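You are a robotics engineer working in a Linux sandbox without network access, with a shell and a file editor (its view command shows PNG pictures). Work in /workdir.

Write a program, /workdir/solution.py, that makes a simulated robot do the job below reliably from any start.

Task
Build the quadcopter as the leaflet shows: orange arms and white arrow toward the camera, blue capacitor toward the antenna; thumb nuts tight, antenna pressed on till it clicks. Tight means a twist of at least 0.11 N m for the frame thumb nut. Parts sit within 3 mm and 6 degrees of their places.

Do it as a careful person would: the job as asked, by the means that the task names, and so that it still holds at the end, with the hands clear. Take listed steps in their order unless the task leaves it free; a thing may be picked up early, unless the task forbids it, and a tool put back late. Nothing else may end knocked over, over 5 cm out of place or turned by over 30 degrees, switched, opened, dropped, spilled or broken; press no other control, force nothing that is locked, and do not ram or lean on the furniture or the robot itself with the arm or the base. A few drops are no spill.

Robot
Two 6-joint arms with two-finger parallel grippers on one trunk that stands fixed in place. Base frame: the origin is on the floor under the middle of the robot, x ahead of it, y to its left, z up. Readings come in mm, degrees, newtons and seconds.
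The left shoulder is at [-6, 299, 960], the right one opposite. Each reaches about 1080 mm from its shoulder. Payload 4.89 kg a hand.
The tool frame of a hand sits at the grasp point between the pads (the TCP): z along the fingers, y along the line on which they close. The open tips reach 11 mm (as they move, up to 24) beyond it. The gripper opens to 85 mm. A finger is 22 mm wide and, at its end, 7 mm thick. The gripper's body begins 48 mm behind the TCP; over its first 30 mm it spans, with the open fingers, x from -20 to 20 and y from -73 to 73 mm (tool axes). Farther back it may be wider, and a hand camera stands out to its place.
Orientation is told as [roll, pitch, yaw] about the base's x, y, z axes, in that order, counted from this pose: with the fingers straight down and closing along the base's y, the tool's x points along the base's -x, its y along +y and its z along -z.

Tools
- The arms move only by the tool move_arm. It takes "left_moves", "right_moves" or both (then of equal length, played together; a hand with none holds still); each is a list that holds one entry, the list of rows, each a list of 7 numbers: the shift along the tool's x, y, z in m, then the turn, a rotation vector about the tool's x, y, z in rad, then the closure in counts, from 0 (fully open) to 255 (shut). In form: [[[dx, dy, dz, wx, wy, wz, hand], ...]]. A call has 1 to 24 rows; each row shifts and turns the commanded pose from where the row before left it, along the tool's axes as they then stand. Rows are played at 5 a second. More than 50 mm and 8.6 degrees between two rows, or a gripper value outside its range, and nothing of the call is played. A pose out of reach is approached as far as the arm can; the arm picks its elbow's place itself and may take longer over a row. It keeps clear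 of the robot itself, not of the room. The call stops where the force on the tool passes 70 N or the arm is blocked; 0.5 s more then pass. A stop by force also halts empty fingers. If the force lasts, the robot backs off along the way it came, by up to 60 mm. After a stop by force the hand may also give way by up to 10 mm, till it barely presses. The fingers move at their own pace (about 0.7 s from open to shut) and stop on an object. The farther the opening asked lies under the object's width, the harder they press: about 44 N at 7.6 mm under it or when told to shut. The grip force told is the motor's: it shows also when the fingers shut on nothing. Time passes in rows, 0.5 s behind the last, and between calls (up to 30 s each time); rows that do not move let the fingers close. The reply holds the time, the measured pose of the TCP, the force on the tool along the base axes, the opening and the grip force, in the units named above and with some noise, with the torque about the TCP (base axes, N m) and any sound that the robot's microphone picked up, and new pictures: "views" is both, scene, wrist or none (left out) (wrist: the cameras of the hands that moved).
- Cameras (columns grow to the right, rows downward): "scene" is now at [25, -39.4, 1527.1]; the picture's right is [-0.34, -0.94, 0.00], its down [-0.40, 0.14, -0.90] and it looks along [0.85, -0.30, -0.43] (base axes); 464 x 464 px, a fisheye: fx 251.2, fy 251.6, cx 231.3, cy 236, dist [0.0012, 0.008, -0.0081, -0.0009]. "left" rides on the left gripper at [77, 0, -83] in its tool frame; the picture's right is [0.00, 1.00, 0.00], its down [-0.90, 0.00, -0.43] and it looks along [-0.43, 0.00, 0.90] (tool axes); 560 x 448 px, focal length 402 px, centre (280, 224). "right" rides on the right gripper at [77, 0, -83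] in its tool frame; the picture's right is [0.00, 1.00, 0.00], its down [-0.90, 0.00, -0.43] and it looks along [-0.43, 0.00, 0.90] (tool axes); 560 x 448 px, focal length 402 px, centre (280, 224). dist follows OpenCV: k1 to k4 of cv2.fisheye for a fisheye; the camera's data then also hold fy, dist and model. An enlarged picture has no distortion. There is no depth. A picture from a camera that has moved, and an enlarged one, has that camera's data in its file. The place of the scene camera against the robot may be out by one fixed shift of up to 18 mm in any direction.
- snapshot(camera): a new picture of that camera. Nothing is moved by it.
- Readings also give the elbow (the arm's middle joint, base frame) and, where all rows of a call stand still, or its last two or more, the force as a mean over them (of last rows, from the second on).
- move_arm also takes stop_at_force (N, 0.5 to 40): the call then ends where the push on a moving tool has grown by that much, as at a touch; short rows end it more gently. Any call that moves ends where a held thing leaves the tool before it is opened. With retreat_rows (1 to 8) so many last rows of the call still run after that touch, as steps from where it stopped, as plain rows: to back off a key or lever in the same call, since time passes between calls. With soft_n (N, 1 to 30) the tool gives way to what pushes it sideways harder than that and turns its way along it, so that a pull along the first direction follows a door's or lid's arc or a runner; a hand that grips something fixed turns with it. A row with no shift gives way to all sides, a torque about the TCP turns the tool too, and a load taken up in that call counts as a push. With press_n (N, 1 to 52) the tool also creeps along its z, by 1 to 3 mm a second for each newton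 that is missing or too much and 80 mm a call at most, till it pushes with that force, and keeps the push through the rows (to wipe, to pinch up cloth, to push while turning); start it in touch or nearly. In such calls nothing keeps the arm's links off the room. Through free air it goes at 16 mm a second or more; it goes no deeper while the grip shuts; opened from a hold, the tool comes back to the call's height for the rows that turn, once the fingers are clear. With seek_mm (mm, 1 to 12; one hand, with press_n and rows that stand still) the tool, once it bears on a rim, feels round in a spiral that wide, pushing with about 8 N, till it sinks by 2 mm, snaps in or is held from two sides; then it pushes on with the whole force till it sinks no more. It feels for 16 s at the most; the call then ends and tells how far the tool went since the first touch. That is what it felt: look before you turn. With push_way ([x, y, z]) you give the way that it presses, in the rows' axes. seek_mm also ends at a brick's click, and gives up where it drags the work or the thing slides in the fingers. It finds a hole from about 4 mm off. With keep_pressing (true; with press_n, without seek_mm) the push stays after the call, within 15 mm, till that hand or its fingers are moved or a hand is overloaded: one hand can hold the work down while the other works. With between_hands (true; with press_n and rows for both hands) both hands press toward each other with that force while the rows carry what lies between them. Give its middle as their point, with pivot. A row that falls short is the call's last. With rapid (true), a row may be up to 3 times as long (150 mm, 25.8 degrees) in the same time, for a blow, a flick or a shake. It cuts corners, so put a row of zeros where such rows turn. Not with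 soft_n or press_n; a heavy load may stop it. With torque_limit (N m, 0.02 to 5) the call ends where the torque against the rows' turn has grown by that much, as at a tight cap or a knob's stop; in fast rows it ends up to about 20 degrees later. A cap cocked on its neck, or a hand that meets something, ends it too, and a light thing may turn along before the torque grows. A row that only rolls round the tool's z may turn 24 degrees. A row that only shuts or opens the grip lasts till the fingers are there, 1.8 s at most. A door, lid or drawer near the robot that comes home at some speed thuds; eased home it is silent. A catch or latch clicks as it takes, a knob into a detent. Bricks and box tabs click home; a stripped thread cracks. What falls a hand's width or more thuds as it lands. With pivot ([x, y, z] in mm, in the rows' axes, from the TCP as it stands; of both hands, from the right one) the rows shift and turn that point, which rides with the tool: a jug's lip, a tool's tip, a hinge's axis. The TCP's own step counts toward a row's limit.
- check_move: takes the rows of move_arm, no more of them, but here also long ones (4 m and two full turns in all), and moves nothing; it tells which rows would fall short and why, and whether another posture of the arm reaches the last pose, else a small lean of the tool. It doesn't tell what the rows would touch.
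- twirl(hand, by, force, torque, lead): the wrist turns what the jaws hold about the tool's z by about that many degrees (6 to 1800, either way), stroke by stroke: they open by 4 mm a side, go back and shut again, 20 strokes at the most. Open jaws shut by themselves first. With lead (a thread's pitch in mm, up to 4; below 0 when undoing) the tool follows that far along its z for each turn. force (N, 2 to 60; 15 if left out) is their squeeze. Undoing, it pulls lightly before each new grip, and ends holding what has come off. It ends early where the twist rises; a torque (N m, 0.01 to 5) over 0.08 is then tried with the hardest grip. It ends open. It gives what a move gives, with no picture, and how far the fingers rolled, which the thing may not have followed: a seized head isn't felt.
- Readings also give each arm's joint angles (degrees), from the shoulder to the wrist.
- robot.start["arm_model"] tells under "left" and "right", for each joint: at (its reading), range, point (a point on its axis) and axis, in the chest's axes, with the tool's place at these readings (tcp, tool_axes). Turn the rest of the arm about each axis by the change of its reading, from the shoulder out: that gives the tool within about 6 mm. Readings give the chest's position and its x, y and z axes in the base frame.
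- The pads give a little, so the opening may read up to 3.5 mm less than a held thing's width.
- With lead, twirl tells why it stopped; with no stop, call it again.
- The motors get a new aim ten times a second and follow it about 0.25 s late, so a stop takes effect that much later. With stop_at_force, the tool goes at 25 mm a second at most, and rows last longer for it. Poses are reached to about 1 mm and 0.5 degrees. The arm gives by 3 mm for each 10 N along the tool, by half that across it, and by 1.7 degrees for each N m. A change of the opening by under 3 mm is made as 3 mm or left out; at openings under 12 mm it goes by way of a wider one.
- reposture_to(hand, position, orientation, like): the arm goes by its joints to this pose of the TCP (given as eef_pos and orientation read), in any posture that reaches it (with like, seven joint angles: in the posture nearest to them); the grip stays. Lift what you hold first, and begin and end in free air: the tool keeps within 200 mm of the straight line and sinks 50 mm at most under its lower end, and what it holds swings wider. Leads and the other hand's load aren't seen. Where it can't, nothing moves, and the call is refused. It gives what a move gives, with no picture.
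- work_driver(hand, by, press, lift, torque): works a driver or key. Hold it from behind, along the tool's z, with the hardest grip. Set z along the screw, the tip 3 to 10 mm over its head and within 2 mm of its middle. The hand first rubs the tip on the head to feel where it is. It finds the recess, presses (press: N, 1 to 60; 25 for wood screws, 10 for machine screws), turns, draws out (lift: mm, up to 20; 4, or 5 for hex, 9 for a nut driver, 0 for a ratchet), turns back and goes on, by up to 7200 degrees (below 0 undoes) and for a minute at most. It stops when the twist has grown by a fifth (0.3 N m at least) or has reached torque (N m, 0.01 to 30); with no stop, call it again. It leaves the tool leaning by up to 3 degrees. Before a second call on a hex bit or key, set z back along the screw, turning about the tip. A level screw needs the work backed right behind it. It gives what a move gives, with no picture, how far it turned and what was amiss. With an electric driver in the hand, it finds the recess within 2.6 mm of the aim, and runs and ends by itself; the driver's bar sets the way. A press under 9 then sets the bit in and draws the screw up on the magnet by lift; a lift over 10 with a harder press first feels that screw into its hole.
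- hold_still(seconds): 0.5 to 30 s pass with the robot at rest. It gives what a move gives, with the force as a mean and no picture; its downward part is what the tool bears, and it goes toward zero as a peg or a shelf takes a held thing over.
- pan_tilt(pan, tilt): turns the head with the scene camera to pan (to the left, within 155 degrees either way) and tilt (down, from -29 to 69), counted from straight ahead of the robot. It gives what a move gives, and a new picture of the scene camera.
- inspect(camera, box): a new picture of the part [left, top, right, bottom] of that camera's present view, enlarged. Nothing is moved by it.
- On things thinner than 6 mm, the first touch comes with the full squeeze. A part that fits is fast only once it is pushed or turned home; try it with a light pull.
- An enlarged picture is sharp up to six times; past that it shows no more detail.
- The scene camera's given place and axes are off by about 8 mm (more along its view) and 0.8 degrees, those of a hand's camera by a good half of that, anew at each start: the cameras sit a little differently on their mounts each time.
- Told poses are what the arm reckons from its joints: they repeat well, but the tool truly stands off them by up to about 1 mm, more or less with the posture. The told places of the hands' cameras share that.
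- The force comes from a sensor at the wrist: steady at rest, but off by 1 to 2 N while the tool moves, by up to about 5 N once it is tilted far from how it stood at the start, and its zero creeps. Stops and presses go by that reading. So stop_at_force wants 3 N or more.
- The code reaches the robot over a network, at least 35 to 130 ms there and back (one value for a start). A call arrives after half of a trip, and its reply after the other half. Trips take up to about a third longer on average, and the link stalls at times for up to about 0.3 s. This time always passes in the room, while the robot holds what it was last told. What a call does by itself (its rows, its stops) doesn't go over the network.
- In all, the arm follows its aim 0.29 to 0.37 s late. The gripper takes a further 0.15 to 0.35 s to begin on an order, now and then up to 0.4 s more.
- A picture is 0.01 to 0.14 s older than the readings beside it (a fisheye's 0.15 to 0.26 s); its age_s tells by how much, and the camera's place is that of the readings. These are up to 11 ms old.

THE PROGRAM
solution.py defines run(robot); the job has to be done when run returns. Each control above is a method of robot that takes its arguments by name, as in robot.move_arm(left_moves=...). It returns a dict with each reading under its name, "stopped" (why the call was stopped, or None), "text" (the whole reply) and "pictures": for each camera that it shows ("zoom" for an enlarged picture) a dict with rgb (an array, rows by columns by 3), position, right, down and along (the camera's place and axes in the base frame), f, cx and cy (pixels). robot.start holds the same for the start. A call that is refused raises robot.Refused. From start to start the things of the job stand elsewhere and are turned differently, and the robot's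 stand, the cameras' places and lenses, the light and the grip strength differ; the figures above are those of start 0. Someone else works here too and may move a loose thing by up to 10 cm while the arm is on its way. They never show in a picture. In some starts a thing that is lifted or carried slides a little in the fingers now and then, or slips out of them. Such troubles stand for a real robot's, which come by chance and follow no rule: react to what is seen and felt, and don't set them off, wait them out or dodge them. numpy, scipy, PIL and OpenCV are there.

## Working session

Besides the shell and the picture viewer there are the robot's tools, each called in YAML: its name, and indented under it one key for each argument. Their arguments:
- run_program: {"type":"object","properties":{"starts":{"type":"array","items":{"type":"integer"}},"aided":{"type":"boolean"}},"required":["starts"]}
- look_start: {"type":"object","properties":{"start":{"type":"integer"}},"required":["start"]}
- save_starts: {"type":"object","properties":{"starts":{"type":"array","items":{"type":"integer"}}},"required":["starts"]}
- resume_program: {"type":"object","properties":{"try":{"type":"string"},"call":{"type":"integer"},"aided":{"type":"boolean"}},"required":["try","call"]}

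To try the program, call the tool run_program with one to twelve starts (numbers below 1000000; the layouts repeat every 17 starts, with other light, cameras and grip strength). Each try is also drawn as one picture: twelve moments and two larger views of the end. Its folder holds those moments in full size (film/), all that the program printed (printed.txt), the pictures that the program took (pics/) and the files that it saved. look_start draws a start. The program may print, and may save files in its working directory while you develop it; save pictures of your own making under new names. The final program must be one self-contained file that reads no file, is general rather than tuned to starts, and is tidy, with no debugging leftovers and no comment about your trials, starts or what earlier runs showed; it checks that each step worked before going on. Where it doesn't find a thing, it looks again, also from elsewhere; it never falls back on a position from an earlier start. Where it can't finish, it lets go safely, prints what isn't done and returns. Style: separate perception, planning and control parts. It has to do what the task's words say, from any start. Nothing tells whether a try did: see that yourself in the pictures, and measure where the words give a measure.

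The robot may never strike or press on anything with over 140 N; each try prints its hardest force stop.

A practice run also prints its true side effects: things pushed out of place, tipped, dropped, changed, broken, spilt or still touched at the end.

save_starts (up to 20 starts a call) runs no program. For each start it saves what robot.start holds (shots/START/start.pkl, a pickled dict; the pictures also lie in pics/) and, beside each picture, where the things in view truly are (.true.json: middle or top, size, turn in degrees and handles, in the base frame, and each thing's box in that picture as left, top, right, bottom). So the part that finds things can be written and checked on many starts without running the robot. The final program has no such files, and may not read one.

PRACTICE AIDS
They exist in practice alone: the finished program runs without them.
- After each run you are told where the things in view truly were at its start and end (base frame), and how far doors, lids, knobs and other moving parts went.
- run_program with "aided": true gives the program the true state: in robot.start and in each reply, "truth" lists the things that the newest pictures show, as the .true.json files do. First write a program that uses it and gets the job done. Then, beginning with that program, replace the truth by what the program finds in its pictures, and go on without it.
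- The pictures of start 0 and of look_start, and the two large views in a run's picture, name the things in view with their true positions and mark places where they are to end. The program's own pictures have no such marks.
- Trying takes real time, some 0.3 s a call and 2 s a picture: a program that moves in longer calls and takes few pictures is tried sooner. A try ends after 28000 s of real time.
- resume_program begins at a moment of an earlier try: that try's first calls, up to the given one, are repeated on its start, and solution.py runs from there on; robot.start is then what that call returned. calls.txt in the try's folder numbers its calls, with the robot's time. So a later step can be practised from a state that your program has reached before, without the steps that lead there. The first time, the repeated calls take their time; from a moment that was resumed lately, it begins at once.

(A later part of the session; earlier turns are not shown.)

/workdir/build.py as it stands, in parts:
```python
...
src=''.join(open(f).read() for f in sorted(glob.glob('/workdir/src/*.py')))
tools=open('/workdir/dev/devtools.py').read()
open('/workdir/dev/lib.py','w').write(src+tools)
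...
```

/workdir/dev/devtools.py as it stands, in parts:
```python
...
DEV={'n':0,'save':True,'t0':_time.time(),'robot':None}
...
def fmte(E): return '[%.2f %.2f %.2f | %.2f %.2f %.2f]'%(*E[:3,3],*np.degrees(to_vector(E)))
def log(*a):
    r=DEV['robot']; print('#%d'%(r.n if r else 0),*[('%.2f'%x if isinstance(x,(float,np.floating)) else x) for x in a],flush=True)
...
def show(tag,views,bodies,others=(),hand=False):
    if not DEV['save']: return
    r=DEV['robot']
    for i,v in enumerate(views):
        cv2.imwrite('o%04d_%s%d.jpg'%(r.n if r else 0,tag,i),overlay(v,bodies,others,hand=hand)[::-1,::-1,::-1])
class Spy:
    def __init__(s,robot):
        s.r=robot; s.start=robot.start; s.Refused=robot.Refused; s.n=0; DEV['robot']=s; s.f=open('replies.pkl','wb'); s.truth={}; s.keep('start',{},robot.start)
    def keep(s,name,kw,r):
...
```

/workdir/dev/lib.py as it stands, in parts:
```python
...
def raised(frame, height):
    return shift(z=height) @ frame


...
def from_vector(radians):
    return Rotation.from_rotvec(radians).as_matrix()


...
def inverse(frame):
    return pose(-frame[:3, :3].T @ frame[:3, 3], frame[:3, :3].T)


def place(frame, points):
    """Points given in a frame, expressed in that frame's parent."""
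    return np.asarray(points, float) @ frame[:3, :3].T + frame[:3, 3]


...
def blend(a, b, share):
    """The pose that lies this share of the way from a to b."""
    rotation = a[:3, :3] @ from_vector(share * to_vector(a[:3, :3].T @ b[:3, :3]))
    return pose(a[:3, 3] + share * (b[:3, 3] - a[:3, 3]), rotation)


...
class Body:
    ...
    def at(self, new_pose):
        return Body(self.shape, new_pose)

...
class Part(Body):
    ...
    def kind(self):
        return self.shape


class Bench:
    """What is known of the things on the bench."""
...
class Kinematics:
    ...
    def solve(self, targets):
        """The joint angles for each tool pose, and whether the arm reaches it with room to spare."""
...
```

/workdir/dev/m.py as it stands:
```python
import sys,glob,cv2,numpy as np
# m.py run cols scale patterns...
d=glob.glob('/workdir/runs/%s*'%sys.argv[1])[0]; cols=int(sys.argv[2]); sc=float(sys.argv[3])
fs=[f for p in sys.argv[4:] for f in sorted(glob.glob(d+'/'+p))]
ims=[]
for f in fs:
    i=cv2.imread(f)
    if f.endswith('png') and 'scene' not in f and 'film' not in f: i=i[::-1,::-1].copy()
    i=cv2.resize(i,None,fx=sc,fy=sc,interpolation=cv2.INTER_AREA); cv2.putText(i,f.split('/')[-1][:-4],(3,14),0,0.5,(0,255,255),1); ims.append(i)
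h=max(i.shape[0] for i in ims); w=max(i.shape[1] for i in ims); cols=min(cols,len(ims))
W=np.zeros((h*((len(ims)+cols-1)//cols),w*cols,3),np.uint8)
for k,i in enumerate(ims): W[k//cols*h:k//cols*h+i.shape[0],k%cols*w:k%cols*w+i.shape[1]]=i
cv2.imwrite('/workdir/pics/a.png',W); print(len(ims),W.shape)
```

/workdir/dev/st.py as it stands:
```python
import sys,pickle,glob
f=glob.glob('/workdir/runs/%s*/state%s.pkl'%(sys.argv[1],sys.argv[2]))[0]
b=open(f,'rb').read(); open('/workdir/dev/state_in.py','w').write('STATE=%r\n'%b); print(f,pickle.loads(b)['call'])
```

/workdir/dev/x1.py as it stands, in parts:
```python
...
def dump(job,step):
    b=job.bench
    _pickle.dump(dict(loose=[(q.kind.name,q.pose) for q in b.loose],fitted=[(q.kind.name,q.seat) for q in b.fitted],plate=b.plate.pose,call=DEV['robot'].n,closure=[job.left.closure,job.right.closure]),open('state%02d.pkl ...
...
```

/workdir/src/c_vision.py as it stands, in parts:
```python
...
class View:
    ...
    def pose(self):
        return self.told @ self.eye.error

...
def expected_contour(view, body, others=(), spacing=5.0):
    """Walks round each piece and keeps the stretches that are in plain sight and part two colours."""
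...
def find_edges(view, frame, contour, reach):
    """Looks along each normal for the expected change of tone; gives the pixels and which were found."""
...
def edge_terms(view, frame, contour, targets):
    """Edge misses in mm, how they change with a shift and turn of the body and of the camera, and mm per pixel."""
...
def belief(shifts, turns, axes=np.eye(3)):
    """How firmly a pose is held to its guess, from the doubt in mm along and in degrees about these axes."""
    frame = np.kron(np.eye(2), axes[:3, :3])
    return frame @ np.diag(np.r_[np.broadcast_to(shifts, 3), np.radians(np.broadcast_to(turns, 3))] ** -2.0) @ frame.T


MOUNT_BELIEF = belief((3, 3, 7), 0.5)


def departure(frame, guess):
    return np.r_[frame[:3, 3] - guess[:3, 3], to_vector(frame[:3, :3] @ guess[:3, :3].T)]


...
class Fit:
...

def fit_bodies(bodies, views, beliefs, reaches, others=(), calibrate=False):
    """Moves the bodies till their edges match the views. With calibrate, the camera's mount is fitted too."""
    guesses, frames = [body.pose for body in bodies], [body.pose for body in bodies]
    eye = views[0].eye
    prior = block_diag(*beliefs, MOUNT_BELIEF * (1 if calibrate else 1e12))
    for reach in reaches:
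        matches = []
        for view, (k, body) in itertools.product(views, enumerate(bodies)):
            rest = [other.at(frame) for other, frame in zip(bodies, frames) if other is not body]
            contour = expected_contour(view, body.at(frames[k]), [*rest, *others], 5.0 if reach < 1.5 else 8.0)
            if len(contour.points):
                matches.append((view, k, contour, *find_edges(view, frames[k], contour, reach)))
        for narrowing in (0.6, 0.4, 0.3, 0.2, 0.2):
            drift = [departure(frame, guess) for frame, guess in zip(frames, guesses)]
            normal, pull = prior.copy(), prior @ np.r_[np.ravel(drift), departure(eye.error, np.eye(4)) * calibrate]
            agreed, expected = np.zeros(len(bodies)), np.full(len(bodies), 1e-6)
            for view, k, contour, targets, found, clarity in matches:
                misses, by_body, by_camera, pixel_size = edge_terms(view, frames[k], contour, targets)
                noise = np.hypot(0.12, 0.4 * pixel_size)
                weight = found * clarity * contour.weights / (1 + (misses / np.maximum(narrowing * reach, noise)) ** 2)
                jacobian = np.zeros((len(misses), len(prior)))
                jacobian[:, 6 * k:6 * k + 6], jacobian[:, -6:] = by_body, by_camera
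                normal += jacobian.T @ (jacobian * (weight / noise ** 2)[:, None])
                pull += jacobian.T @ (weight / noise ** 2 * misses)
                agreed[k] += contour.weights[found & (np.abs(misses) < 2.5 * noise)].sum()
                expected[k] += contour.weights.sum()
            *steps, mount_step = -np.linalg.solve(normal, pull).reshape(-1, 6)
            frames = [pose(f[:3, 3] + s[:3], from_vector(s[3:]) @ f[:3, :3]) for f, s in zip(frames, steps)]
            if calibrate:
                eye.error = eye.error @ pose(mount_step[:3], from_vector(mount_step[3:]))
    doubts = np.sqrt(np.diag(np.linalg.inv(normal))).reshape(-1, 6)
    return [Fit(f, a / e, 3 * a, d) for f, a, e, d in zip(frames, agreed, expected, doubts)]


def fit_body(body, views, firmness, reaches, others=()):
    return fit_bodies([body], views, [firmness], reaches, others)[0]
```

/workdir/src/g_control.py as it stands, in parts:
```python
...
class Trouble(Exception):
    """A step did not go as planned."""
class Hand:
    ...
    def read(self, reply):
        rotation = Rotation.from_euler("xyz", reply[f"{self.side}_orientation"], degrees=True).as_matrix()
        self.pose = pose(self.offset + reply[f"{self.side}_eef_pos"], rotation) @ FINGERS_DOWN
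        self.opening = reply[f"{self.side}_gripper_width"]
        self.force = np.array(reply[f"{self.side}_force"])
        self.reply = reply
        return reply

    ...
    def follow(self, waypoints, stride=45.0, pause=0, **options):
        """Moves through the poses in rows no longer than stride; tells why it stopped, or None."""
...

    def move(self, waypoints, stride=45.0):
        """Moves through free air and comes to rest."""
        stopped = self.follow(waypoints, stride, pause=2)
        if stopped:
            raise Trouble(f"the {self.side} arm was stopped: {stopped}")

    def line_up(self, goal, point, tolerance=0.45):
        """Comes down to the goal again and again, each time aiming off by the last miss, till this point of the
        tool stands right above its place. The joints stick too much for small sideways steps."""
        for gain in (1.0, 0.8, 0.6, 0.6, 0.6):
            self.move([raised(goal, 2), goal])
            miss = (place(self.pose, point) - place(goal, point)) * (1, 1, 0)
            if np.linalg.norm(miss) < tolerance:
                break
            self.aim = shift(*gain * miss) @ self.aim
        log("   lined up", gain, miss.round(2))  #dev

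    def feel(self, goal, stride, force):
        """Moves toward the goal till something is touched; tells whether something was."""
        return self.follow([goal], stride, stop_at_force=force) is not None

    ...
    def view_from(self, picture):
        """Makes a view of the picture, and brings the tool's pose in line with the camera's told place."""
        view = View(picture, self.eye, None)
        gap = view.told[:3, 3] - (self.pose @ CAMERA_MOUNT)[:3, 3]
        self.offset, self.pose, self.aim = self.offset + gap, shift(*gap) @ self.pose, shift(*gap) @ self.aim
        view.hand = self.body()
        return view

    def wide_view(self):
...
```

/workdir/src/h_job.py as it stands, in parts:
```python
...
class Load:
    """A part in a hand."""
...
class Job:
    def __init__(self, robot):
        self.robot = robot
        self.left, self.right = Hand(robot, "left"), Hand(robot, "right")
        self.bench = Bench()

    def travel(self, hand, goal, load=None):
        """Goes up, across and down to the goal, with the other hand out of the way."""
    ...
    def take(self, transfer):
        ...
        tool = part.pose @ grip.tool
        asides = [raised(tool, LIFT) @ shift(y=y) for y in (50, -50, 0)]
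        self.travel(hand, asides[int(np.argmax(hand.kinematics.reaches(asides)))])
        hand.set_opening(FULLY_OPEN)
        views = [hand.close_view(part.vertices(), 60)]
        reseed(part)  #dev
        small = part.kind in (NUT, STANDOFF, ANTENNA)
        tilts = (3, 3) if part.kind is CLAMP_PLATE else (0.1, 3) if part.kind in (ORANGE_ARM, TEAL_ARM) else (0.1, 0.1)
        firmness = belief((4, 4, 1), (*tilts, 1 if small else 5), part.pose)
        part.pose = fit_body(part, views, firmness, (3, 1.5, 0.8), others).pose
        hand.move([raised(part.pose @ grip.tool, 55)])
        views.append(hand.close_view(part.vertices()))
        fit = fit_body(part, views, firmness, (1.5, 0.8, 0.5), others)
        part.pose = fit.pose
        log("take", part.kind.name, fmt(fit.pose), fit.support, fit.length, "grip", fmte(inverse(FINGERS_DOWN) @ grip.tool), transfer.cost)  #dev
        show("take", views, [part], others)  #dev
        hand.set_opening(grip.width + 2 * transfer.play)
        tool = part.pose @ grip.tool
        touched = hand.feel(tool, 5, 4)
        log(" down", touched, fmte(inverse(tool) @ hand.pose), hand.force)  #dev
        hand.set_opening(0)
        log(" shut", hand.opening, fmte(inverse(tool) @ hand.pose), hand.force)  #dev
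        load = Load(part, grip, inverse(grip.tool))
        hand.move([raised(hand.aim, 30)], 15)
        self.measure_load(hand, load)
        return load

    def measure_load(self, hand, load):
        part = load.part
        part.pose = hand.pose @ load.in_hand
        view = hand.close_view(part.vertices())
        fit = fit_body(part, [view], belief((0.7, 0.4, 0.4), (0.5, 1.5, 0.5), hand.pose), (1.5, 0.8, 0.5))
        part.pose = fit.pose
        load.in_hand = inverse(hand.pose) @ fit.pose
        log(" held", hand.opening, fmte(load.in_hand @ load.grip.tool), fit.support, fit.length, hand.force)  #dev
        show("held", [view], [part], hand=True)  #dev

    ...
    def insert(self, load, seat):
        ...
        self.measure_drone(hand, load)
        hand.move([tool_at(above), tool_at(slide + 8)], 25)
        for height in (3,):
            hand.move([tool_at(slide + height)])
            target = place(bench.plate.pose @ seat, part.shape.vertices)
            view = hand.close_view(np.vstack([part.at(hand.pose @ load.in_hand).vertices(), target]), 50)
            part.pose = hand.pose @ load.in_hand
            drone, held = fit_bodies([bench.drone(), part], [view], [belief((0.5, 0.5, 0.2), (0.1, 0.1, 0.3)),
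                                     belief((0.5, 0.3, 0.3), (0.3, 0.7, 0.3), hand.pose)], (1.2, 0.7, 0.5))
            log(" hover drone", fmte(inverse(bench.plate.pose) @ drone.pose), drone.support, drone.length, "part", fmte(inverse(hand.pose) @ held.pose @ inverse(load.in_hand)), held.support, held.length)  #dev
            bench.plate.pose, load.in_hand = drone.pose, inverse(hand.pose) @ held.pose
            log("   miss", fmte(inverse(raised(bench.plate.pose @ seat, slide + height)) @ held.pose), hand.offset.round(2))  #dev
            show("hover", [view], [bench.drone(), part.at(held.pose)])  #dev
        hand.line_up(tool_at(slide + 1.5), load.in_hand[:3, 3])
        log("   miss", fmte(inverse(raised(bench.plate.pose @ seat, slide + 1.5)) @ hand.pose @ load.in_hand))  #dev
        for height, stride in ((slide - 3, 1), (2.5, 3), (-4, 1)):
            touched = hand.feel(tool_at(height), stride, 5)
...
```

resume_program:
  try: "010_start0"
  call: 94
  aided: true

```text
start 0: the program ran to its end; ended at 438 s after 155 calls; force stops 0; side effects: quad sleeve is still touched; picture: runs/012_start0/film.png
truly, at the start (base frame, mm): bottom plate middle [908.0, -248.0, 767.0], turned 100.0 degrees; orange motor arm middle [727.0, 145.0, 763.0], turned 55.0 degrees; standoff middle [761.0, -511.0, 758.0], turned 23.0 degrees; orange motor arm middle [883.0, -1.0, 769.0], turned -91.0 degrees; standoff middle [860.0, -616.0, 758.0], turned 143.0 degrees; teal motor arm middle [833.0, 0.0, 769.0], turned -91.0 degrees; standoff middle [736.0, -604.0, 754.0], turned 167.0 degrees; teal motor arm middle [933.0, -2.0, 769.0], turned -91.0 degrees; standoff middle [802.0, -575.0, 758.0], turned 1.0 degrees; clamp plate middle [781.0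, -703.0, 770.0], turned -147.0 degrees; speed controller board middle [885.0, -487.0, 749.0], turned -90.0 degrees; nose camera middle [811.0, 126.0, 757.0], turned -91.0 degrees; top plate middle [866.0, -691.0, 755.0], turned -2.0 degrees; frame thumb nut middle [791.0, -475.0, 750.0], turned -90.0 degrees; frame thumb nut middle [897.0, -588.0, 750.0], turned 162.0 degrees; tail antenna middle [897.0, 129.0, 780.0], turned -91.0 degrees
truly, at the end (base frame, mm): bottom plate middle [844.0, -276.0, 770.0], turned 90.0 degrees; orange motor arm middle [901.0, -203.0, 766.0], turned 44.0 degrees; standoff middle [823.0, -236.0, 786.0], turned -17.0 degrees; orange motor arm middle [788.0, -202.0, 766.0], turned 135.0 degrees; teal motor arm middle [900.0, -336.0, 766.0], turned -45.0 degrees; teal motor arm middle [788.0, -337.0, 766.0], turned -134.0 degrees; clamp plate middle [844.0, -269.0, 771.0], turned -90.0 degrees; speed controller board middle [844.0, -277.0, 770.0], turned 89.0 degrees; flight controller board middle [844.0, -268.0, 777.0], turned 90.0 degrees; nose camera middle [844.0, -203.0, 766.0], turned 89.0 degrees; arm tray middle [851.0, 37.0, 747.0], turned -91.0 degrees; quadcopter leaflet middle [1135.0, -231.0, 873.0], turned -81.0 degrees
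0.05]
#108  feel 7.50 False at 7.48 [0.01 -0.34 7.48 | -0.11 -0.04 -0.05] [ 1.2  0.2 -0.4]
#109  feel 2.50 False at 2.78 [-0.08 -0.14 2.78 | -0.11 -0.04 -0.05] [ 0.9  0.  -0.3]
#110  feel -4 True at 0.38 [0.02 -0.09 0.38 | -0.01 -0.04 -0.05] [1.1 0.3 0.1]
#112 === step 7 nose camera
#112 plan right True 2.89 (811.07 130.23 743.87 y-91.00 l0.00) (845.75 -207.61 750.97 y89.96 l0.05) 0.32
#115   truth [811.0, 126.0, 757.0] -91.00 0 was [811. 126. 757.]
#117 take nose camera (811.55 129.53 743.91 y-91.12 l0.20) 0.67 287.12 grip [-9.12 0.00 -35.38 | 0.00 15.00 0.00] 2.89
#119  down False [-0.39 -1.48 1.20 | 0.01 0.10 -0.41] [0.1 0.6 0.4]
#120  shut 32.00 [-0.28 -1.38 0.81 | -0.04 0.10 -0.21] [0.1 0.  0.6]
#122  held 32.00 [0.06 0.14 0.47 | 0.11 -0.18 0.05] 0.69 125.14 [-0.1  0.7 -0.8]
#125  drone (845.55 -269.70 740.00 y90.00 l0.19) [-0.09 0.15 -0.02 | 0.11 0.08 0.04] 0.91 754.15
#128  hover drone [-0.02 0.12 0.21 | -0.03 -0.08 -0.04] 0.98 72.98 part [-0.28 -0.10 0.14 | 0.11 -0.01 -0.01] 0.74 132.67
#128    miss [0.28 0.25 -0.58 | -0.33 0.07 -0.14] [ 0.58 -0.29  0.2 ]
#129    lined up 1.00 [-0.03  0.09 -0.  ]
#129    miss [0.08 0.05 -0.18 | -0.33 0.07 -0.14]
#130  feel 9 False at 9.06 [0.08 0.47 9.12 | -0.33 0.07 -0.14] [ 0.6 -0.1 -0.7]
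#131  feel 2.50 False at 1.86 [0.08 0.45 1.92 | -0.33 0.07 -0.14] [ 0.6  0.  -0.1]
#132  feel -4 True at -1.04 [0.08 0.35 -0.98 | -0.33 0.07 -0.14] [0.9 0.1 0. ]
#134 === step 8 standoff
#134 plan right True 1.28 (761.00 -511.00 744.00 y-15.00 l0.00) (824.49 -237.69 758.73 y-60.04 l0.12) 1.38
#137   truth [761.0, -511.0, 758.0] 23.00 0 was [ 761. -511.  758.]
#139 take standoff (762.15 -511.07 742.87 y-15.29 l0.05) 1.00 83.66 grip [0.00 0.00 -37.59 | 0.00 0.00 0.00] 1.28
#141  down False [-1.40 -0.40 1.76 | -0.06 0.09 0.01] [0.5 0.3 0.5]
#142  shut 10.50 [-1.40 -0.40 1.86 | -0.06 0.09 0.01] [0.7 0.3 0.5]
#144  held 10.50 [-1.99 0.04 0.08 | 0.08 3.99 -0.01] 0.94 31.30 [ 1.   1.3 -0.7]
#146  drone (845.15 -269.74 740.06 y90.13 l0.07) [-0.03 0.28 -0.15 | -0.06 0.01 0.17] 0.85 827.29
#149  hover drone [-0.52 -0.54 -0.24 | -0.13 0.14 0.15] 0.79 339.85 part [0.15 -0.04 0.01 | -0.03 0.14 0.00] 0.96 23.94
#149    miss [-0.16 0.86 -0.58 | -0.03 0.54 0.02] [0.38 0.18 0.37]
#153    lined up 0.60 [ 0.14 -0.37 -0.  ]
#153    miss [0.45 -0.08 -0.99 | -0.03 0.54 0.02]
#154  feel 33.50 False at 32.69 [0.70 -0.28 32.81 | -0.03 0.54 0.02] [1.  0.1 0.1]
#155  feel 2.50 True at 11.49 [0.47 0.03 11.61 | -0.13 0.74 0.01] [ 1.1  0.6 -3.2]
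#155 FAILED
```

```bash
cd /workdir && cut -c1-190 runs/012_start0/printed.txt | head -95; python3 dev/m.py 012 4 0.85 'o*take1*' 'o*held*' 
```

```text
#0 === step 3 teal motor arm
#0 plan right False 7.64 (933.88 48.49 755.50 y-91.00 l0.00) (752.60 -127.30 742.12 y-15.00 l5.20) 1.82
#3   truth [933.0, -2.0, 769.0] -91.00 0 was [933.  -2. 769.]
#5 take teal motor arm (936.29 50.24 752.38 y-91.17 l0.43) 0.85 473.42 grip [-106.50 -6.18 -35.63 | -11.77 -11.77 -89.44] 7.64
#7  down False [0.79 -0.31 -1.30 | -0.04 -0.11 -0.34] [ 0.1  0.7 -0.3]
#8  shut 28.00 [0.74 -0.31 -1.49 | -0.04 -0.11 -0.34] [0.1 0.9 0.1]
#10  held 28.00 [-1.75 0.49 0.64 | -0.33 0.82 -0.11] 0.73 170.18 [ 0.3  0.4 -1.1]
#13  set True [1.14 -0.15 0.90 | -0.27 -0.06 -0.23] [-0.5  0.5  0.3]
#15 plan right True 0.37 (752.30 -128.63 741.33 y-14.70 l5.00) (824.77 -302.03 751.37 y-135.18 l0.09) 0.11
#18   truth [800.0, -143.0, 760.0] -15.00 5 was [ 799.8 -141.1  759.2]
#20 take teal motor arm (754.53 -131.60 738.88 y-14.13 l7.32) 0.56 423.80 grip [-49.00 0.00 -21.58 | 0.00 0.00 0.00] 0.37
#22  down False [0.10 0.63 0.93 | -0.31 0.22 0.27] [0.1 1.3 0.3]
#23  shut 12.50 [0.19 0.61 0.92 | -0.27 -0.38 -0.23] [0.5 0.7 0.6]
#25  held 12.50 [-0.99 0.05 -0.22 | 0.08 1.26 0.36] 0.86 177.02 [ 0.4  0.2 -1.5]
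#27  drone (846.02 -270.48 740.08 y89.89 l0.06) [-0.39 -0.17 -0.27 | -0.03 -0.03 0.07] 0.65 220.65
#30  hover drone [0.16 0.38 0.03 | 0.01 0.02 0.11] 0.51 183.81 part [-0.30 0.06 0.16 | -0.02 0.50 -0.32] 0.97 133.20
#30    miss [-0.66 -0.53 -0.02 | 0.09 0.59 -0.04] [0.45 0.25 0.12]
#32    lined up 0.80 [-0.25 -0.31 -0.  ]
#32    miss [0.41 0.03 -0.66 | 0.29 0.19 -0.03]
#33  feel 41 False at 40.32 [0.50 -0.08 40.44 | 0.29 0.19 -0.03] [ 0.5  0.9 -0.4]
#34  feel 2.50 False at 1.52 [0.48 0.24 1.64 | 0.29 0.19 -0.03] [ 0.6  0.7 -0.6]
#35  feel -4 True at -1.68 [0.45 0.07 -1.97 | 0.39 -0.31 -0.03] [ 0.6  0.6 -0.1]
#37 === step 4 clamp plate
#37 plan right True 0.25 (781.00 -703.00 757.90 y33.00 l0.00) (845.66 -270.33 756.11 y90.00 l0.07) 0.30
#41   truth [781.0, -703.0, 770.0] -147.00 5 was [ 781. -703.  770.]
#43 take clamp plate (780.50 -703.17 758.62 y32.69 l5.77) 0.79 696.78 grip [0.00 0.00 -16.69 | 0.00 0.00 0.00] 0.25
#45  down False [-0.47 0.00 2.93 | -0.49 -0.46 -0.02] [ 1.1  0.1 -0.1]
#46  shut 58.00 [-0.80 -0.55 0.47 | -0.09 -0.96 -0.03] [-0.5  0.3  3.4]
#48  held 58.00 [0.57 0.30 -2.54 | 0.71 -0.08 0.04] 0.86 381.39 [ 1.1  0.  -0.6]
#50  drone (845.89 -270.23 740.16 y90.02 l0.05) [0.10 -0.24 0.05 | -0.10 0.04 0.01] 0.50 221.73
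#53  hover drone [0.71 -0.09 -0.07 | 0.00 0.02 -0.01] 0.29 50.60 part [-0.04 -0.12 -0.04 | 0.17 0.20 0.01] 0.79 280.35
#53    miss [-0.49 -0.25 0.74 | -0.25 -0.33 0.04] [0.6  0.08 0.04]
#57    lined up 0.60 [-0.36 -0.27  0.  ]
#57    miss [-0.29 0.35 0.84 | -0.25 -0.33 0.04]
#58  feel 36 False at 36.65 [-0.32 0.43 36.64 | -0.25 -0.33 0.04] [ 0.8  0.4 -0.4]
#59  feel 2.50 False at 3.35 [-0.19 0.65 3.34 | -0.25 -0.33 0.04] [ 0.3  0.4 -0.4]
#60  feel -4 True at 0.25 [-0.28 0.35 0.24 | -0.25 -0.33 0.04] [1.2 0.2 0.5]
#62 === step 5 speed controller
#62 plan right True 0.76 (885.00 -495.65 744.02 y-90.00 l0.00) (845.97 -269.49 761.59 y90.01 l0.06) 0.26
#66   truth [885.0, -487.0, 749.0] -90.00 0 was [ 885. -487.  749.]
#68 take speed controller (885.79 -495.48 744.28 y-89.93 l0.06) 0.92 644.54 grip [0.00 0.00 -23.31 | 0.00 0.00 0.00] 0.76
#70  down False [1.08 -0.18 1.96 | 0.26 0.19 -0.13] [0.2 0.1 0.2]
#71  shut 42.00 [1.58 -0.58 0.96 | 0.16 0.19 -0.13] [0.4 0.2 0.5]
#73  held 42.00 [-0.69 0.08 -0.98 | -0.15 -0.07 -0.33] 0.97 312.36 [ 0.8  0.4 -1.3]
#76  drone (845.41 -269.93 740.17 y89.96 l0.13) [-0.41 0.57 0.08 | -0.08 -0.00 -0.05] 0.55 308.19
#79  hover drone [-0.01 -0.02 0.03 | 0.10 -0.03 0.00] 0.81 221.73 part [0.17 -0.18 -0.01 | -0.07 0.11 0.04] 0.94 280.31
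#79    miss [0.37 0.13 -0.48 | 0.24 -0.39 -0.16] [ 0.37 -0.13  0.14]
#84    lined up 0.60 [-0.14  0.38  0.  ]
#84    miss [0.37 0.13 0.02 | 0.24 -0.39 -0.16]
#85  feel 15.50 False at 15.12 [0.36 0.32 15.12 | 0.24 -0.39 -0.16] [ 0.9  0.3 -0.4]
#86  feel 2.50 False at 2.12 [0.27 0.13 2.12 | 0.24 -0.39 -0.16] [0.5 0.6 0. ]
#87  feel -4 True at 0.12 [0.13 0.03 0.12 | 0.24 -0.29 -0.16] [0.5 1.  0.9]
#89 === step 6 flight controller
#89 plan right True 4.85 (943.00 -493.00 743.99 y-90.00 l0.00) (845.42 -269.93 769.70 y89.96 l0.03) 0.85
#93   truth [943.0, -493.0, 748.0] -90.00 0 was [ 943. -493.  748.]
#95 take flight controller (943.38 -493.58 744.01 y-90.07 l0.07) 0.96 734.06 grip [0.00 -3.94 -26.11 | -7.85 7.85 89.75] 4.85
#97  down False [0.74 -0.35 -0.08 | 0.07 0.04 -0.16] [ 0.6  0.5 -0.3]
#98  shut 38.80 [0.87 -0.35 -0.26 | 0.07 0.04 -0.16] [ 0.5  0.7 -0.4]
#100  held 38.80 [-0.75 0.02 0.11 | -0.06 0.15 0.14] 0.99 341.53 [ 0.3  0.2 -0.9]
#103  drone (845.55 -269.52 739.93 y89.94 l0.06) [0.42 -0.11 -0.27 | -0.02 0.03 -0.02] 0.91 627.54
#106  hover drone [-0.09 -0.15 0.09 | 0.07 -0.01 0.03] 0.87 263.65 part [-0.07 -0.00 -0.01 | 0.05 -0.03 -0.06] 0.99 322.05
#106    miss [-0.08 -0.04 0.38 | -0.11 -0.04 -0.05] [0.57 0.1  0.15]
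#107    lined up 1.00 [ 0.25 -0.16 -0.  ]
#107    miss [-0.18 -0.24 -0.02 | -0.11 -0.04 -0.05]
#108  feel 7.50 False at 7.48 [0.01 -0.34 7.48 | -0.11 -0.04 -0.05] [ 1.2  0.2 -0.4]
#109  feel 2.50 False at 2.78 [-0.08 -0.14 2.78 | -0.11 -0.04 -0.05] [ 0.9  0.  -0.3]
#110  feel -4 True at 0.38 [0.02 -0.09 0.38 | -0.01 -0.04 -0.05] [1.1 0.3 0.1]
#112 === step 7 nose camera
#112 plan right True 2.89 (811.07 130.23 743.87 y-91.00 l0.00) (845.75 -207.61 750.97 y89.96 l0.05) 0.32
#115   truth [811.0, 126.0, 757.0] -91.00 0 was [811. 126. 757.]
#117 take nose camera (811.55 129.53 743.91 y-91.12 l0.20) 0.67 287.12 grip [-9.12 0.00 -35.38 | 0.00 15.00 0.00] 2.89
#119  down False [-0.39 -1.48 1.20 | 0.01 0.10 -0.41] [0.1 0.6 0.4]
#120  shut 32.00 [-0.28 -1.38 0.81 | -0.04 0.10 -0.21] [0.1 0.  0.6]
#122  held 32.00 [0.06 0.14 0.47 | 0.11 -0.18 0.05] 0.69 125.14 [-0.1  0.7 -0.8]
#125  drone (845.55 -269.70 740.00 y90.00 l0.19) [-0.09 0.15 -0.02 | 0.11 0.08 0.04] 0.91 754.15
#128  hover drone [-0.02 0.12 0.21 | -0.03 -0.08 -0.04] 0.98 72.98 part [-0.28 -0.10 0.14 | 0.11 -0.01 -0.01] 0.74 132.67
#128    miss [0.28 0.25 -0.58 | -0.33 0.07 -0.14] [ 0.58 -0.29  0.2 ]
#129    lined up 1.00 [-0.03  0.09 -0.  ]
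#129    miss [0.08 0.05 -0.18 | -0.33 0.07 -0.14]
#130  feel 9 False at 9.06 [0.08 0.47 9.12 | -0.33 0.07 -0.14] [ 0.6 -0.1 -0.7]
#131  feel 2.50 False at 1.86 [0.08 0.45 1.92 | -0.33 0.07 -0.14] [ 0.6  0.  -0.1]
#132  feel -4 True at -1.04 [0.08 0.35 -0.98 | -0.33 0.07 -0.14] [0.9 0.1 0. ]
#134 === step 8 standoff
#134 plan right True 1.28 (761.00 -511.00 744.00 y-15.00 l0.00) (824.49 -237.69 758.73 y-60.04 l0.12) 1.38
#137   truth [761.0, -511.0, 758.0] 23.00 0 was [ 761. -511.  758.]
#139 take standoff (762.15 -511.07 742.87 y-15.29 l0.05) 1.00 83.66 grip [0.00 0.00 -37.59 | 0.00 0.00 0.00] 1.28
#141  down False [-1.40 -0.40 1.76 | -0.06 0.09 0.01] [0.5 0.3 0.5]
#142  shut 10.50 [-1.40 -0.40 1.86 | -0.06 0.09 0.01] [0.7 0.3 0.5]
#144  held 10.50 [-1.99 0.04 0.08 | 0.08 3.99 -0.01] 0.94 31.30 [ 1.   1.3 -0.7]
#146  drone (845.15 -269.74 740.06 y90.13 l0.07) [-0.03 0.28 -0.15 | -0.06 0.01 0.17] 0.85 827.29
#149  hover drone [-0.52 -0.54 -0.24 | -0.13 0.14 0.15] 0.79 339.85 part [0.15 -0.04 0.01 | -0.03 0.14 0.00] 0.96 23.94
#149    miss [-0.16 0.86 -0.58 | -0.03 0.54 0.02] [0.38 0.18 0.37]
#153    lined up 0.60 [ 0.14 -0.37 -0.  ]
#153    miss [0.45 -0.08 -0.99 | -0.03 0.54 0.02]
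#154  feel 33.50 False at 32.69 [0.70 -0.28 32.81 | -0.03 0.54 0.02] [1.  0.1 0.1]
14 (1524, 1904, 3)
```

View /workdir/pics/a.png

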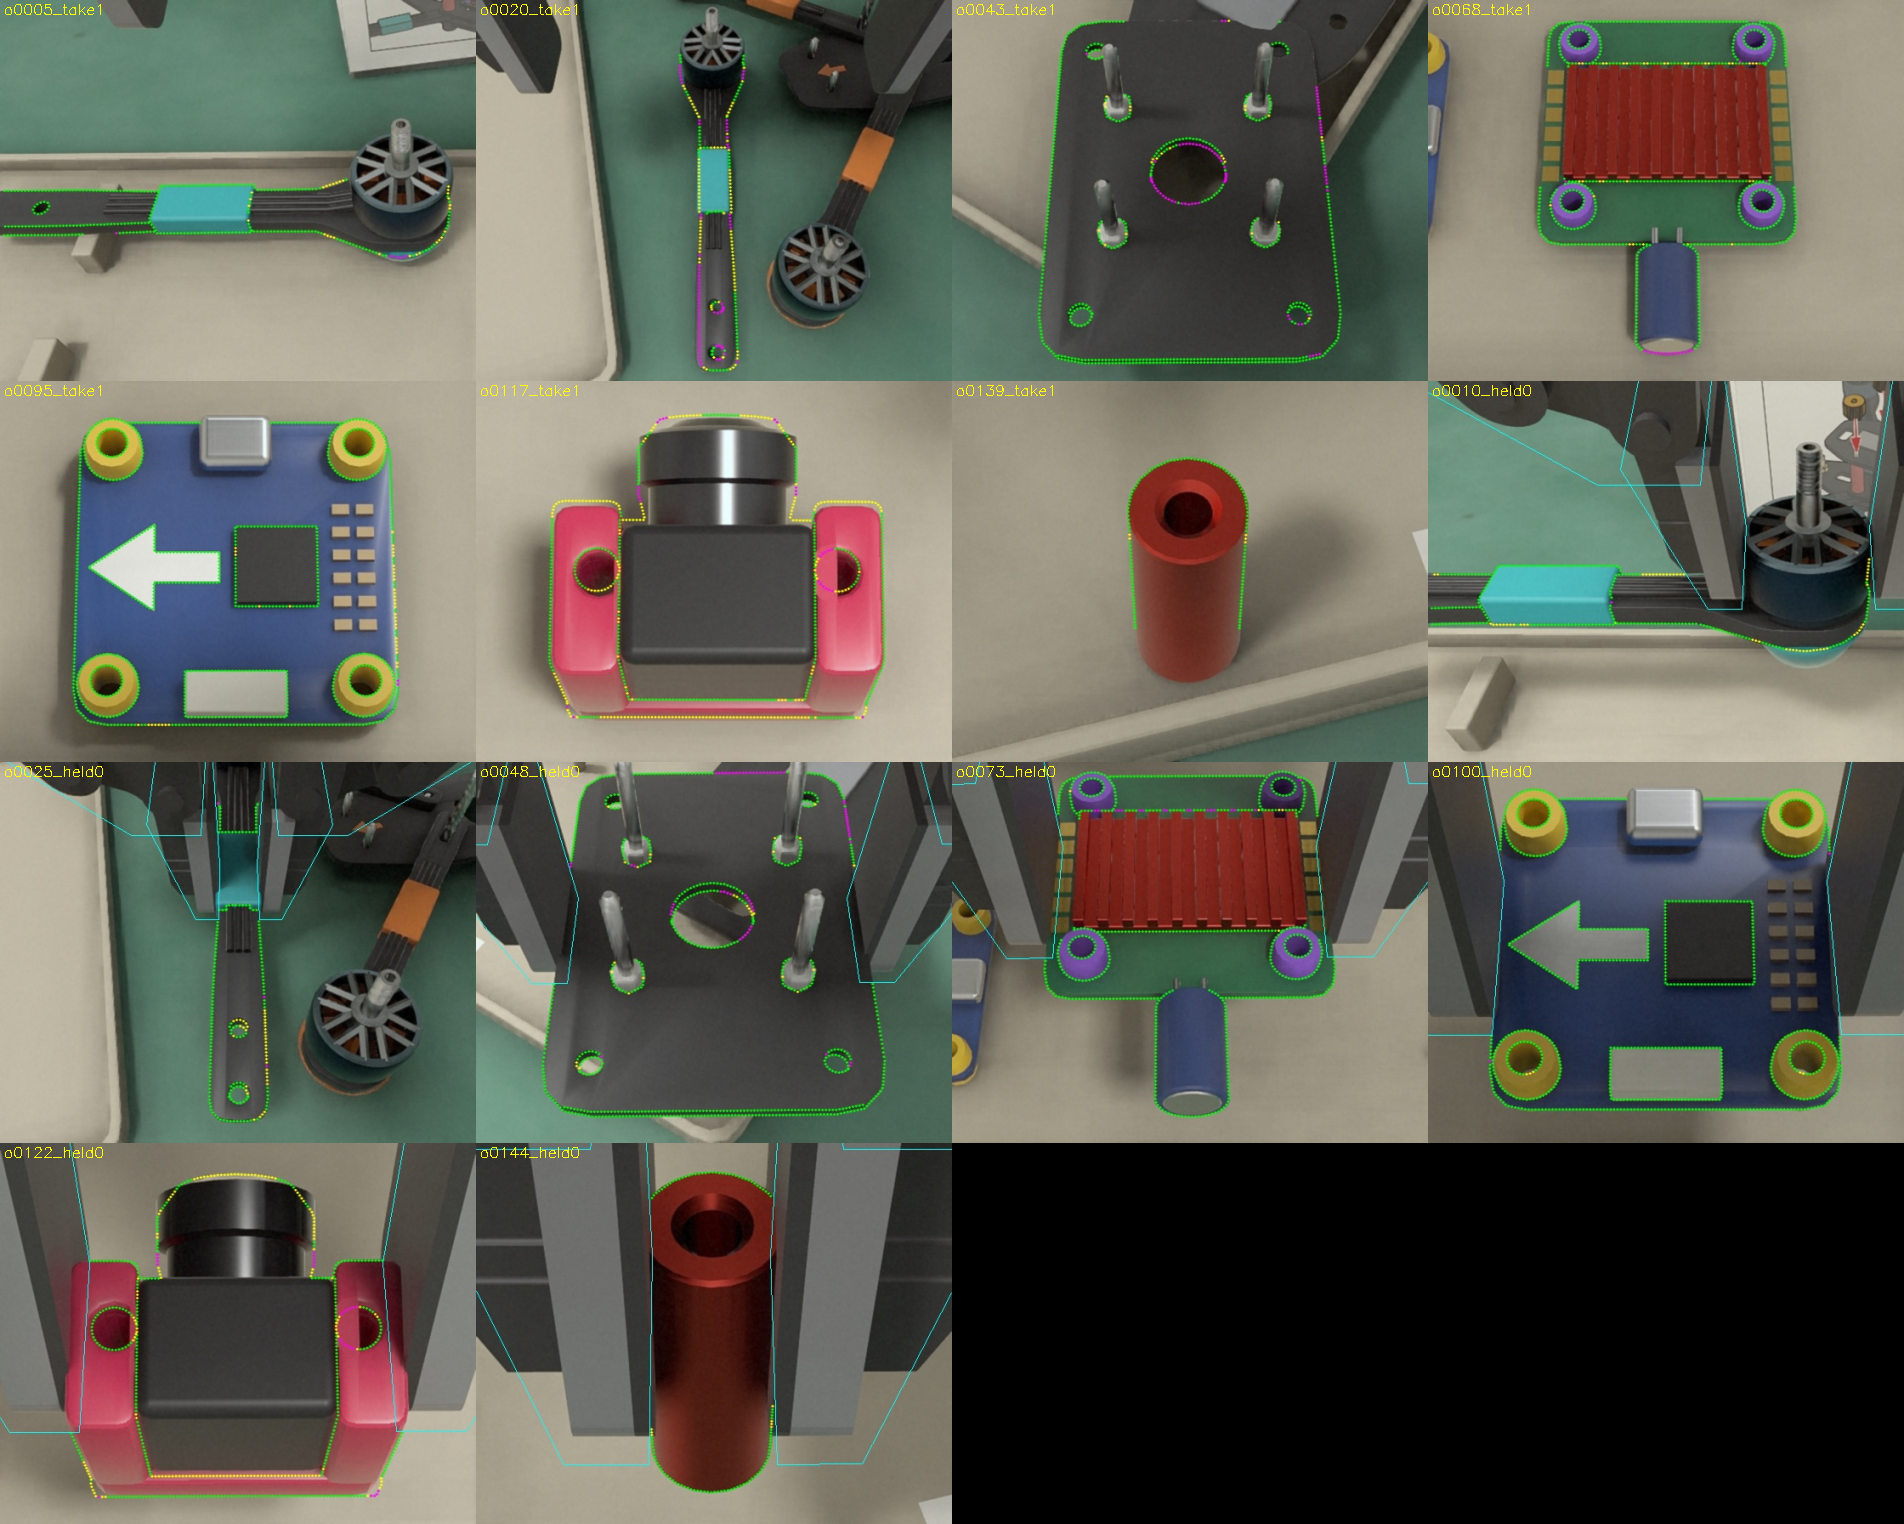

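```bash
cd /workdir && python3 - <<'E'
p='src/c_vision.py'; s=open(p).read()
a=s.index('def fit_bodies'); b=s.index('def fit_body(')
s=s[:a]+'''def fit_bodies(bodies, views, beliefs, reaches, others=(), calibrate=False):
    """Moves the bodies till their edges match the views. With calibrate, the camera's mount is fitted too.
    Blur and bevels make things look a little fatter or thinner, so each body's swell is fitted as well."""
    guesses, frames, swells = [body.pose for body in bodies], [body.pose for body in bodies], np.zeros(len(bodies))
    eye, count = views[0].eye, 6 * len(bodies)
    prior = block_diag(*beliefs, MOUNT_BELIEF * (1 if calibrate else 1e12), np.eye(len(bodies)) / SWELL ** 2)
    for reach in reaches:
        matches = []
        for view, (k, body) in itertools.product(views, enumerate(bodies)):
            rest = [other.at(frame) for other, frame in zip(bodies, frames) if other is not body]
            contour = expected_contour(view, body.at(frames[k]), [*rest, *others], 5.0 if reach < 1.5 else 8.0)
            if len(contour.points):
                matches.append((view, k, contour, *find_edges(view, frames[k], contour, reach)))
        for narrowing in (0.6, 0.4, 0.3, 0.2, 0.2):
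            drift = [departure(frame, guess) for frame, guess in zip(frames, guesses)]
            normal = prior.copy()
            pull = prior @ np.r_[np.ravel(drift), departure(eye.error, np.eye(4)) * calibrate, swells]
            agreed, expected = np.zeros(len(bodies)), np.full(len(bodies), 1e-6)
            for view, k, contour, targets, found, clarity in matches:
                misses, by_body, by_camera, pixel_size = edge_terms(view, frames[k], contour, targets)
                misses += swells[k] * pixel_size
                noise = np.hypot(0.12, 0.4 * pixel_size)
                weight = found * clarity * contour.weights / (1 + (misses / np.maximum(narrowing * reach, noise)) ** 2)
                jacobian = np.zeros((len(misses), len(prior)))
                jacobian[:, 6 * k:6 * k + 6], jacobian[:, count:count + 6] = by_body, by_camera
                jacobian[:, count + 6 + k] = pixel_size
                normal += jacobian.T @ (jacobian * (weight / noise ** 2)[:, None])
                pull += jacobian.T @ (weight / noise ** 2 * misses)
                agreed[k] += contour.weights[found & (np.abs(misses) < 2.5 * noise)].sum()
                expected[k] += contour.weights.sum()
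            step = -np.linalg.solve(normal, pull)
            *steps, mount_step = step[:count + 6].reshape(-1, 6)
            frames = [pose(f[:3, 3] + s[:3], from_vector(s[3:]) @ f[:3, :3]) for f, s in zip(frames, steps)]
            swells += step[count + 6:]
            if calibrate:
                eye.error = eye.error @ pose(mount_step[:3], from_vector(mount_step[3:]))
    doubts = np.sqrt(np.diag(np.linalg.inv(normal)))[:count].reshape(-1, 6)
    DEV['swell'] = swells  #dev
    return [Fit(f, a / e, 3 * a, d) for f, a, e, d in zip(frames, agreed, expected, doubts)]


'''+s[b:]
s=s.replace("MOUNT_BELIEF = belief((3, 3, 7), 0.5)\n","MOUNT_BELIEF = belief((3, 3, 7), 0.5)\nSWELL = 0.4     # pixels\n")
open(p,'w').write(s)

p='src/g_control.py'; s=open(p).read()
a=s.index('    def move(self'); b=s.index('    def feel(')
s=s[:a]+'''    def move(self, waypoints, stride=45.0):
        """Moves through free air and comes to rest. The next move makes up for most of what this one missed."""
        stopped = self.follow(waypoints, stride, pause=2)
        if stopped:
            raise Trouble(f"the {self.side} arm was stopped: {stopped}")
        self.aim = blend(self.aim, self.pose, 0.6)

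    def line_up(self, goal, point, tolerance=0.45):
        """Comes down to the goal again and again, till this point of the tool stands right above its place.
        The joints stick too much for small sideways steps."""
        for attempt in range(6):
            self.move([raised(goal, 2), goal])
            miss = (place(self.pose, point) - place(goal, point))[:2]
            if np.linalg.norm(miss) < tolerance:
                break
        log("   lined up", attempt, miss.round(2))  #dev

'''+s[b:]
open(p,'w').write(s)

p='src/h_job.py'; s=open(p).read()
s=s.replace("firmness = belief((4, 4, 1), (*tilts, 1 if small else 5), part.pose)","firmness = belief((4, 4, 2 if part.kind.perch else 0.2), (*tilts, 1 if small else 5), part.pose)")
s=s.replace("load = Load(part, grip, inverse(grip.tool))","""in_hand = inverse(hand.pose) @ part.pose
        in_hand[1, 3] = inverse(grip.tool)[1, 3]
        load = Load(part, grip, in_hand)""")
s=s.replace("belief((0.7, 0.4, 0.4), (0.5, 1.5, 0.5), hand.pose)","belief((0.7, 0.4, 0.4), (0.5, 0.2 if part.kind.round else 1.5, 0.5), hand.pose)")
s=s.replace("belief((0.5, 0.3, 0.3), (0.3, 0.7, 0.3), hand.pose)","belief((0.5, 0.3, 0.3), (0.3, 0.1 if part.kind.round else 0.7, 0.3), hand.pose)")
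s=s.replace("        load.in_hand = inverse(hand.pose) @ fit.pose\n        log(\" held\", hand.opening, fmte(load.in_hand @ load.grip.tool)","        before = load.in_hand\n        load.in_hand = inverse(hand.pose) @ fit.pose\n        log(\" held\", hand.opening, fmte(load.in_hand @ inverse(before)), (load.in_hand[:3, 3] - before[:3, 3]).round(2), DEV['swell'].round(2)")
open(p,'w').write(s)
p='dev/devtools.py'; s=open(p).read()
s=s.replace('''    for i,v in enumerate(views):
''','''    desc=lambda b:(getattr(b.shape,'name',None) or ('drone',[(q.kind.name,q.seat) for q in DEV['job'].bench.fitted]),b.pose)
    _pickle.dump(dict(tag=tag,n=r.n,views=[(v.call,v.told,v.eye.error,v.eye.gains,v.hand.pose,v.opening) for v in views],bodies=[desc(b) for b in bodies],others=[desc(b) for b in others]),r.g); r.g.flush()
    for i,v in enumerate(views):
''').replace("s.truth={};","s.truth={}; s.g=open('shows.pkl','wb');")
open(p,'w').write(s)
p='src/g_control.py'; s=open(p).read()
s=s.replace("        view.hand = self.body()\n","        view.hand = self.body()\n        view.call, view.opening = self.robot.n, self.opening  #dev\n")
open(p,'w').write(s)
p='src/h_job.py'; s=open(p).read()
s=s.replace("        self.bench = Bench()\n","        self.bench = Bench()\n        DEV['job'] = self  #dev\n")
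open(p,'w').write(s)
E
python3 dev/st.py 012 08;  python3 build.py dev dev/state_in.py dev/x1.py; sed -n '228p' runs/012_start0/calls.txt; tail -1 runs/012_start0/calls.txt
```

```text
/workdir/runs/012_start0/state08.pkl 134
228 403.0 s move_arm
249 438.3 s move_arm
```

resume_program:
  try: "012_start0"
  call: 228
  aided: true

```text
start 0: the program ran to its end; ended at 624 s after 135 calls; force stops 0; side effects: quad nut is still touched; picture: runs/013_start0/film.png
truly, at the start (base frame, mm): bottom plate middle [908.0, -248.0, 767.0], turned 100.0 degrees; orange motor arm middle [727.0, 145.0, 763.0], turned 55.0 degrees; standoff middle [761.0, -511.0, 758.0], turned 23.0 degrees; orange motor arm middle [883.0, -1.0, 769.0], turned -91.0 degrees; standoff middle [860.0, -616.0, 758.0], turned 143.0 degrees; teal motor arm middle [833.0, 0.0, 769.0], turned -91.0 degrees; standoff middle [736.0, -604.0, 754.0], turned 167.0 degrees; teal motor arm middle [933.0, -2.0, 769.0], turned -91.0 degrees; standoff middle [802.0, -575.0, 758.0], turned 1.0 degrees; clamp plate middle [781.0, -703.0, 770.0], turned -147.0 degrees; speed controller board middle [885.0, -487.0, 749.0], turned -90.0 degrees; nose camera middle [811.0, 126.0, 757.0], turned -91.0 degrees; top plate middle [866.0, -691.0, 755.0], turned -2.0 degrees; frame thumb nut middle [791.0, -475.0, 750.0], turned -90.0 degrees; frame thumb nut middle [897.0, -588.0, 750.0], turned 162.0 degrees; tail antenna middle [897.0, 129.0, 780.0], turned -91.0 degrees
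truly, at the end (base frame, mm): bottom plate middle [844.0, -278.0, 767.0], turned 90.0 degrees; orange motor arm middle [900.0, -203.0, 765.0], turned 45.0 degrees; standoff middle [823.0, -239.0, 772.0], turned -17.0 degrees; orange motor arm middle [789.0, -203.0, 765.0], turned 134.0 degrees; teal motor arm middle [901.0, -337.0, 765.0], turned -45.0 degrees; teal motor arm middle [789.0, -337.0, 765.0], turned -135.0 degrees; standoff middle [824.0, -302.0, 772.0], turned 76.0 degrees; clamp plate middle [844.0, -270.0, 768.0], turned -90.0 degrees; speed controller board middle [845.0, -278.0, 766.0], turned 90.0 degrees; flight controller board middle [844.0, -270.0, 773.0], turned 90.0 degrees; nose camera middle [843.0, -204.0, 764.0], turned 91.0 degrees; top plate middle [844.0, -271.0, 788.0], turned 91.0 degrees; frame thumb nut middle [823.0, -239.0, 799.0], turned -90.0 degrees; tail antenna middle [897.0, 129.0, 780.0], turned -91.0 degrees; arm tray middle [851.0, 37.0, 747.0], turned -91.0 degrees; quadcopter leaflet middle [1135.0, -231.0, 873.0], turned -81.0 degrees
24  0.34]
#86    miss [0.11 0.44 0.41 | 0.12 -0.24 -0.04]
#87  feel 33.50 False at 33.24 [-0.12 0.01 33.11 | -0.38 0.06 -0.04] [0.4 0.3 0.3]
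#88  feel 2.50 False at 2.64 [0.26 -0.40 2.51 | -0.38 0.06 -0.04] [0.3 0.  0. ]
#89  feel -4 True at -0.26 [-0.09 -0.31 -0.39 | -0.28 0.06 -0.04] [1.  0.4 0.4]
#91 === step 12 top plate
#91 plan right True 0.78 (866.00 -691.00 753.02 y-2.00 l0.00) (845.59 -269.90 787.19 y90.04 l0.27) 0.47
#94   truth [866.0, -691.0, 755.0] -2.00 0 was [ 866. -691.  755.]
#96 take top plate (867.19 -691.26 753.37 y-1.78 l0.06) 0.73 1215.37 grip [0.00 0.00 -18.69 | 0.00 0.00 0.00] 0.78
#98  down False [0.51 -0.20 0.56 | -0.08 0.24 0.12] [ 0.5  0.2 -0.1]
#99  shut 58.00 [0.50 -0.30 0.56 | -0.18 0.24 0.12] [ 0.7  0.1 -0.3]
#101  held 58.00 [-0.04 0.34 -0.27 | 0.48 0.13 0.01] [ 0.01  0.19 -0.27] [-0.1] 0.91 542.05 [ 0.6  0.  -0.7]
#103  drone (845.03 -270.24 740.74 y90.09 l0.33) [-0.29 0.34 0.05 | 0.05 0.01 0.06] 0.66 566.92
#106  hover drone [0.39 -0.27 0.02 | -0.00 -0.00 0.05] 0.56 71.46 part [0.04 -0.14 0.03 | 0.11 -0.12 0.01] 0.86 373.85
#106    miss [-0.40 0.60 -0.12 | -0.40 -0.11 -0.04] [ 0.29 -0.19 -0.16]
#112    lined up 5 [-0.34  0.46]
#112    miss [0.40 0.60 0.48 | -0.40 -0.11 -0.04]
#113  feel 5.50 False at 5.18 [-0.78 -0.17 5.18 | -0.40 -0.21 -0.04] [ 0.2  1.5 -0.2]
#114  feel 2.50 False at 2.08 [-0.60 -0.29 2.08 | -0.40 -0.11 -0.04] [0.4 0.1 0.2]
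#115  feel -4 True at -0.42 [-0.80 -0.20 -0.42 | -0.40 -0.11 -0.04] [ 0.9 -0.2  0.8]
#117 === step 13 thumb nut
#117 plan right True 0.00 (791.00 -475.00 744.05 y0.00 l0.00) (824.49 -237.83 789.84 y0.14 l0.33) 1.84
#120   truth [791.0, -475.0, 750.0] -90.00 0 was [ 791. -475.  750.]
#122 take thumb nut (791.51 -475.18 744.16 y0.13 l0.00) 0.98 146.82 grip [0.00 0.00 -27.52 | 0.00 0.00 0.00] 0.00
#124  down False [-0.24 -0.25 0.31 | -0.00 0.10 0.23] [ 0.7 -0.2  0.4]
#125  shut 16.80 [-0.14 -0.25 0.31 | 0.20 -0.40 -0.27] [ 0.6 -0.5  0.4]
#127  held 16.80 [-0.07 0.15 -0.01 | -0.01 0.02 0.00] [-0.06  0.16 -0.01] [-0.07] 0.98 49.11 [ 0.4 -0.4 -0.3]
#129  drone (845.18 -269.84 740.77 y90.11 l0.43) [0.01 0.12 0.00 | 0.11 -0.10 -0.03] 0.72 827.85
#132  hover drone [-0.50 0.18 0.06 | 0.02 0.01 -0.17] 0.87 501.95 part [-0.01 -0.07 0.04 | -0.01 0.01 -0.00] 0.99 48.19
#132    miss [-0.01 -0.21 0.09 | -0.19 -0.43 0.19] [ 0.48  0.26 -0.06]
#134    lined up 1 [0.28 0.18]
#134    miss [-0.11 0.19 -0.31 | -0.19 -0.43 0.19]
#135  feel 3 True at 3.36 [-0.14 0.13 3.19 | -0.09 -0.42 0.19] [ 0.6 -1.3  0.1]
```

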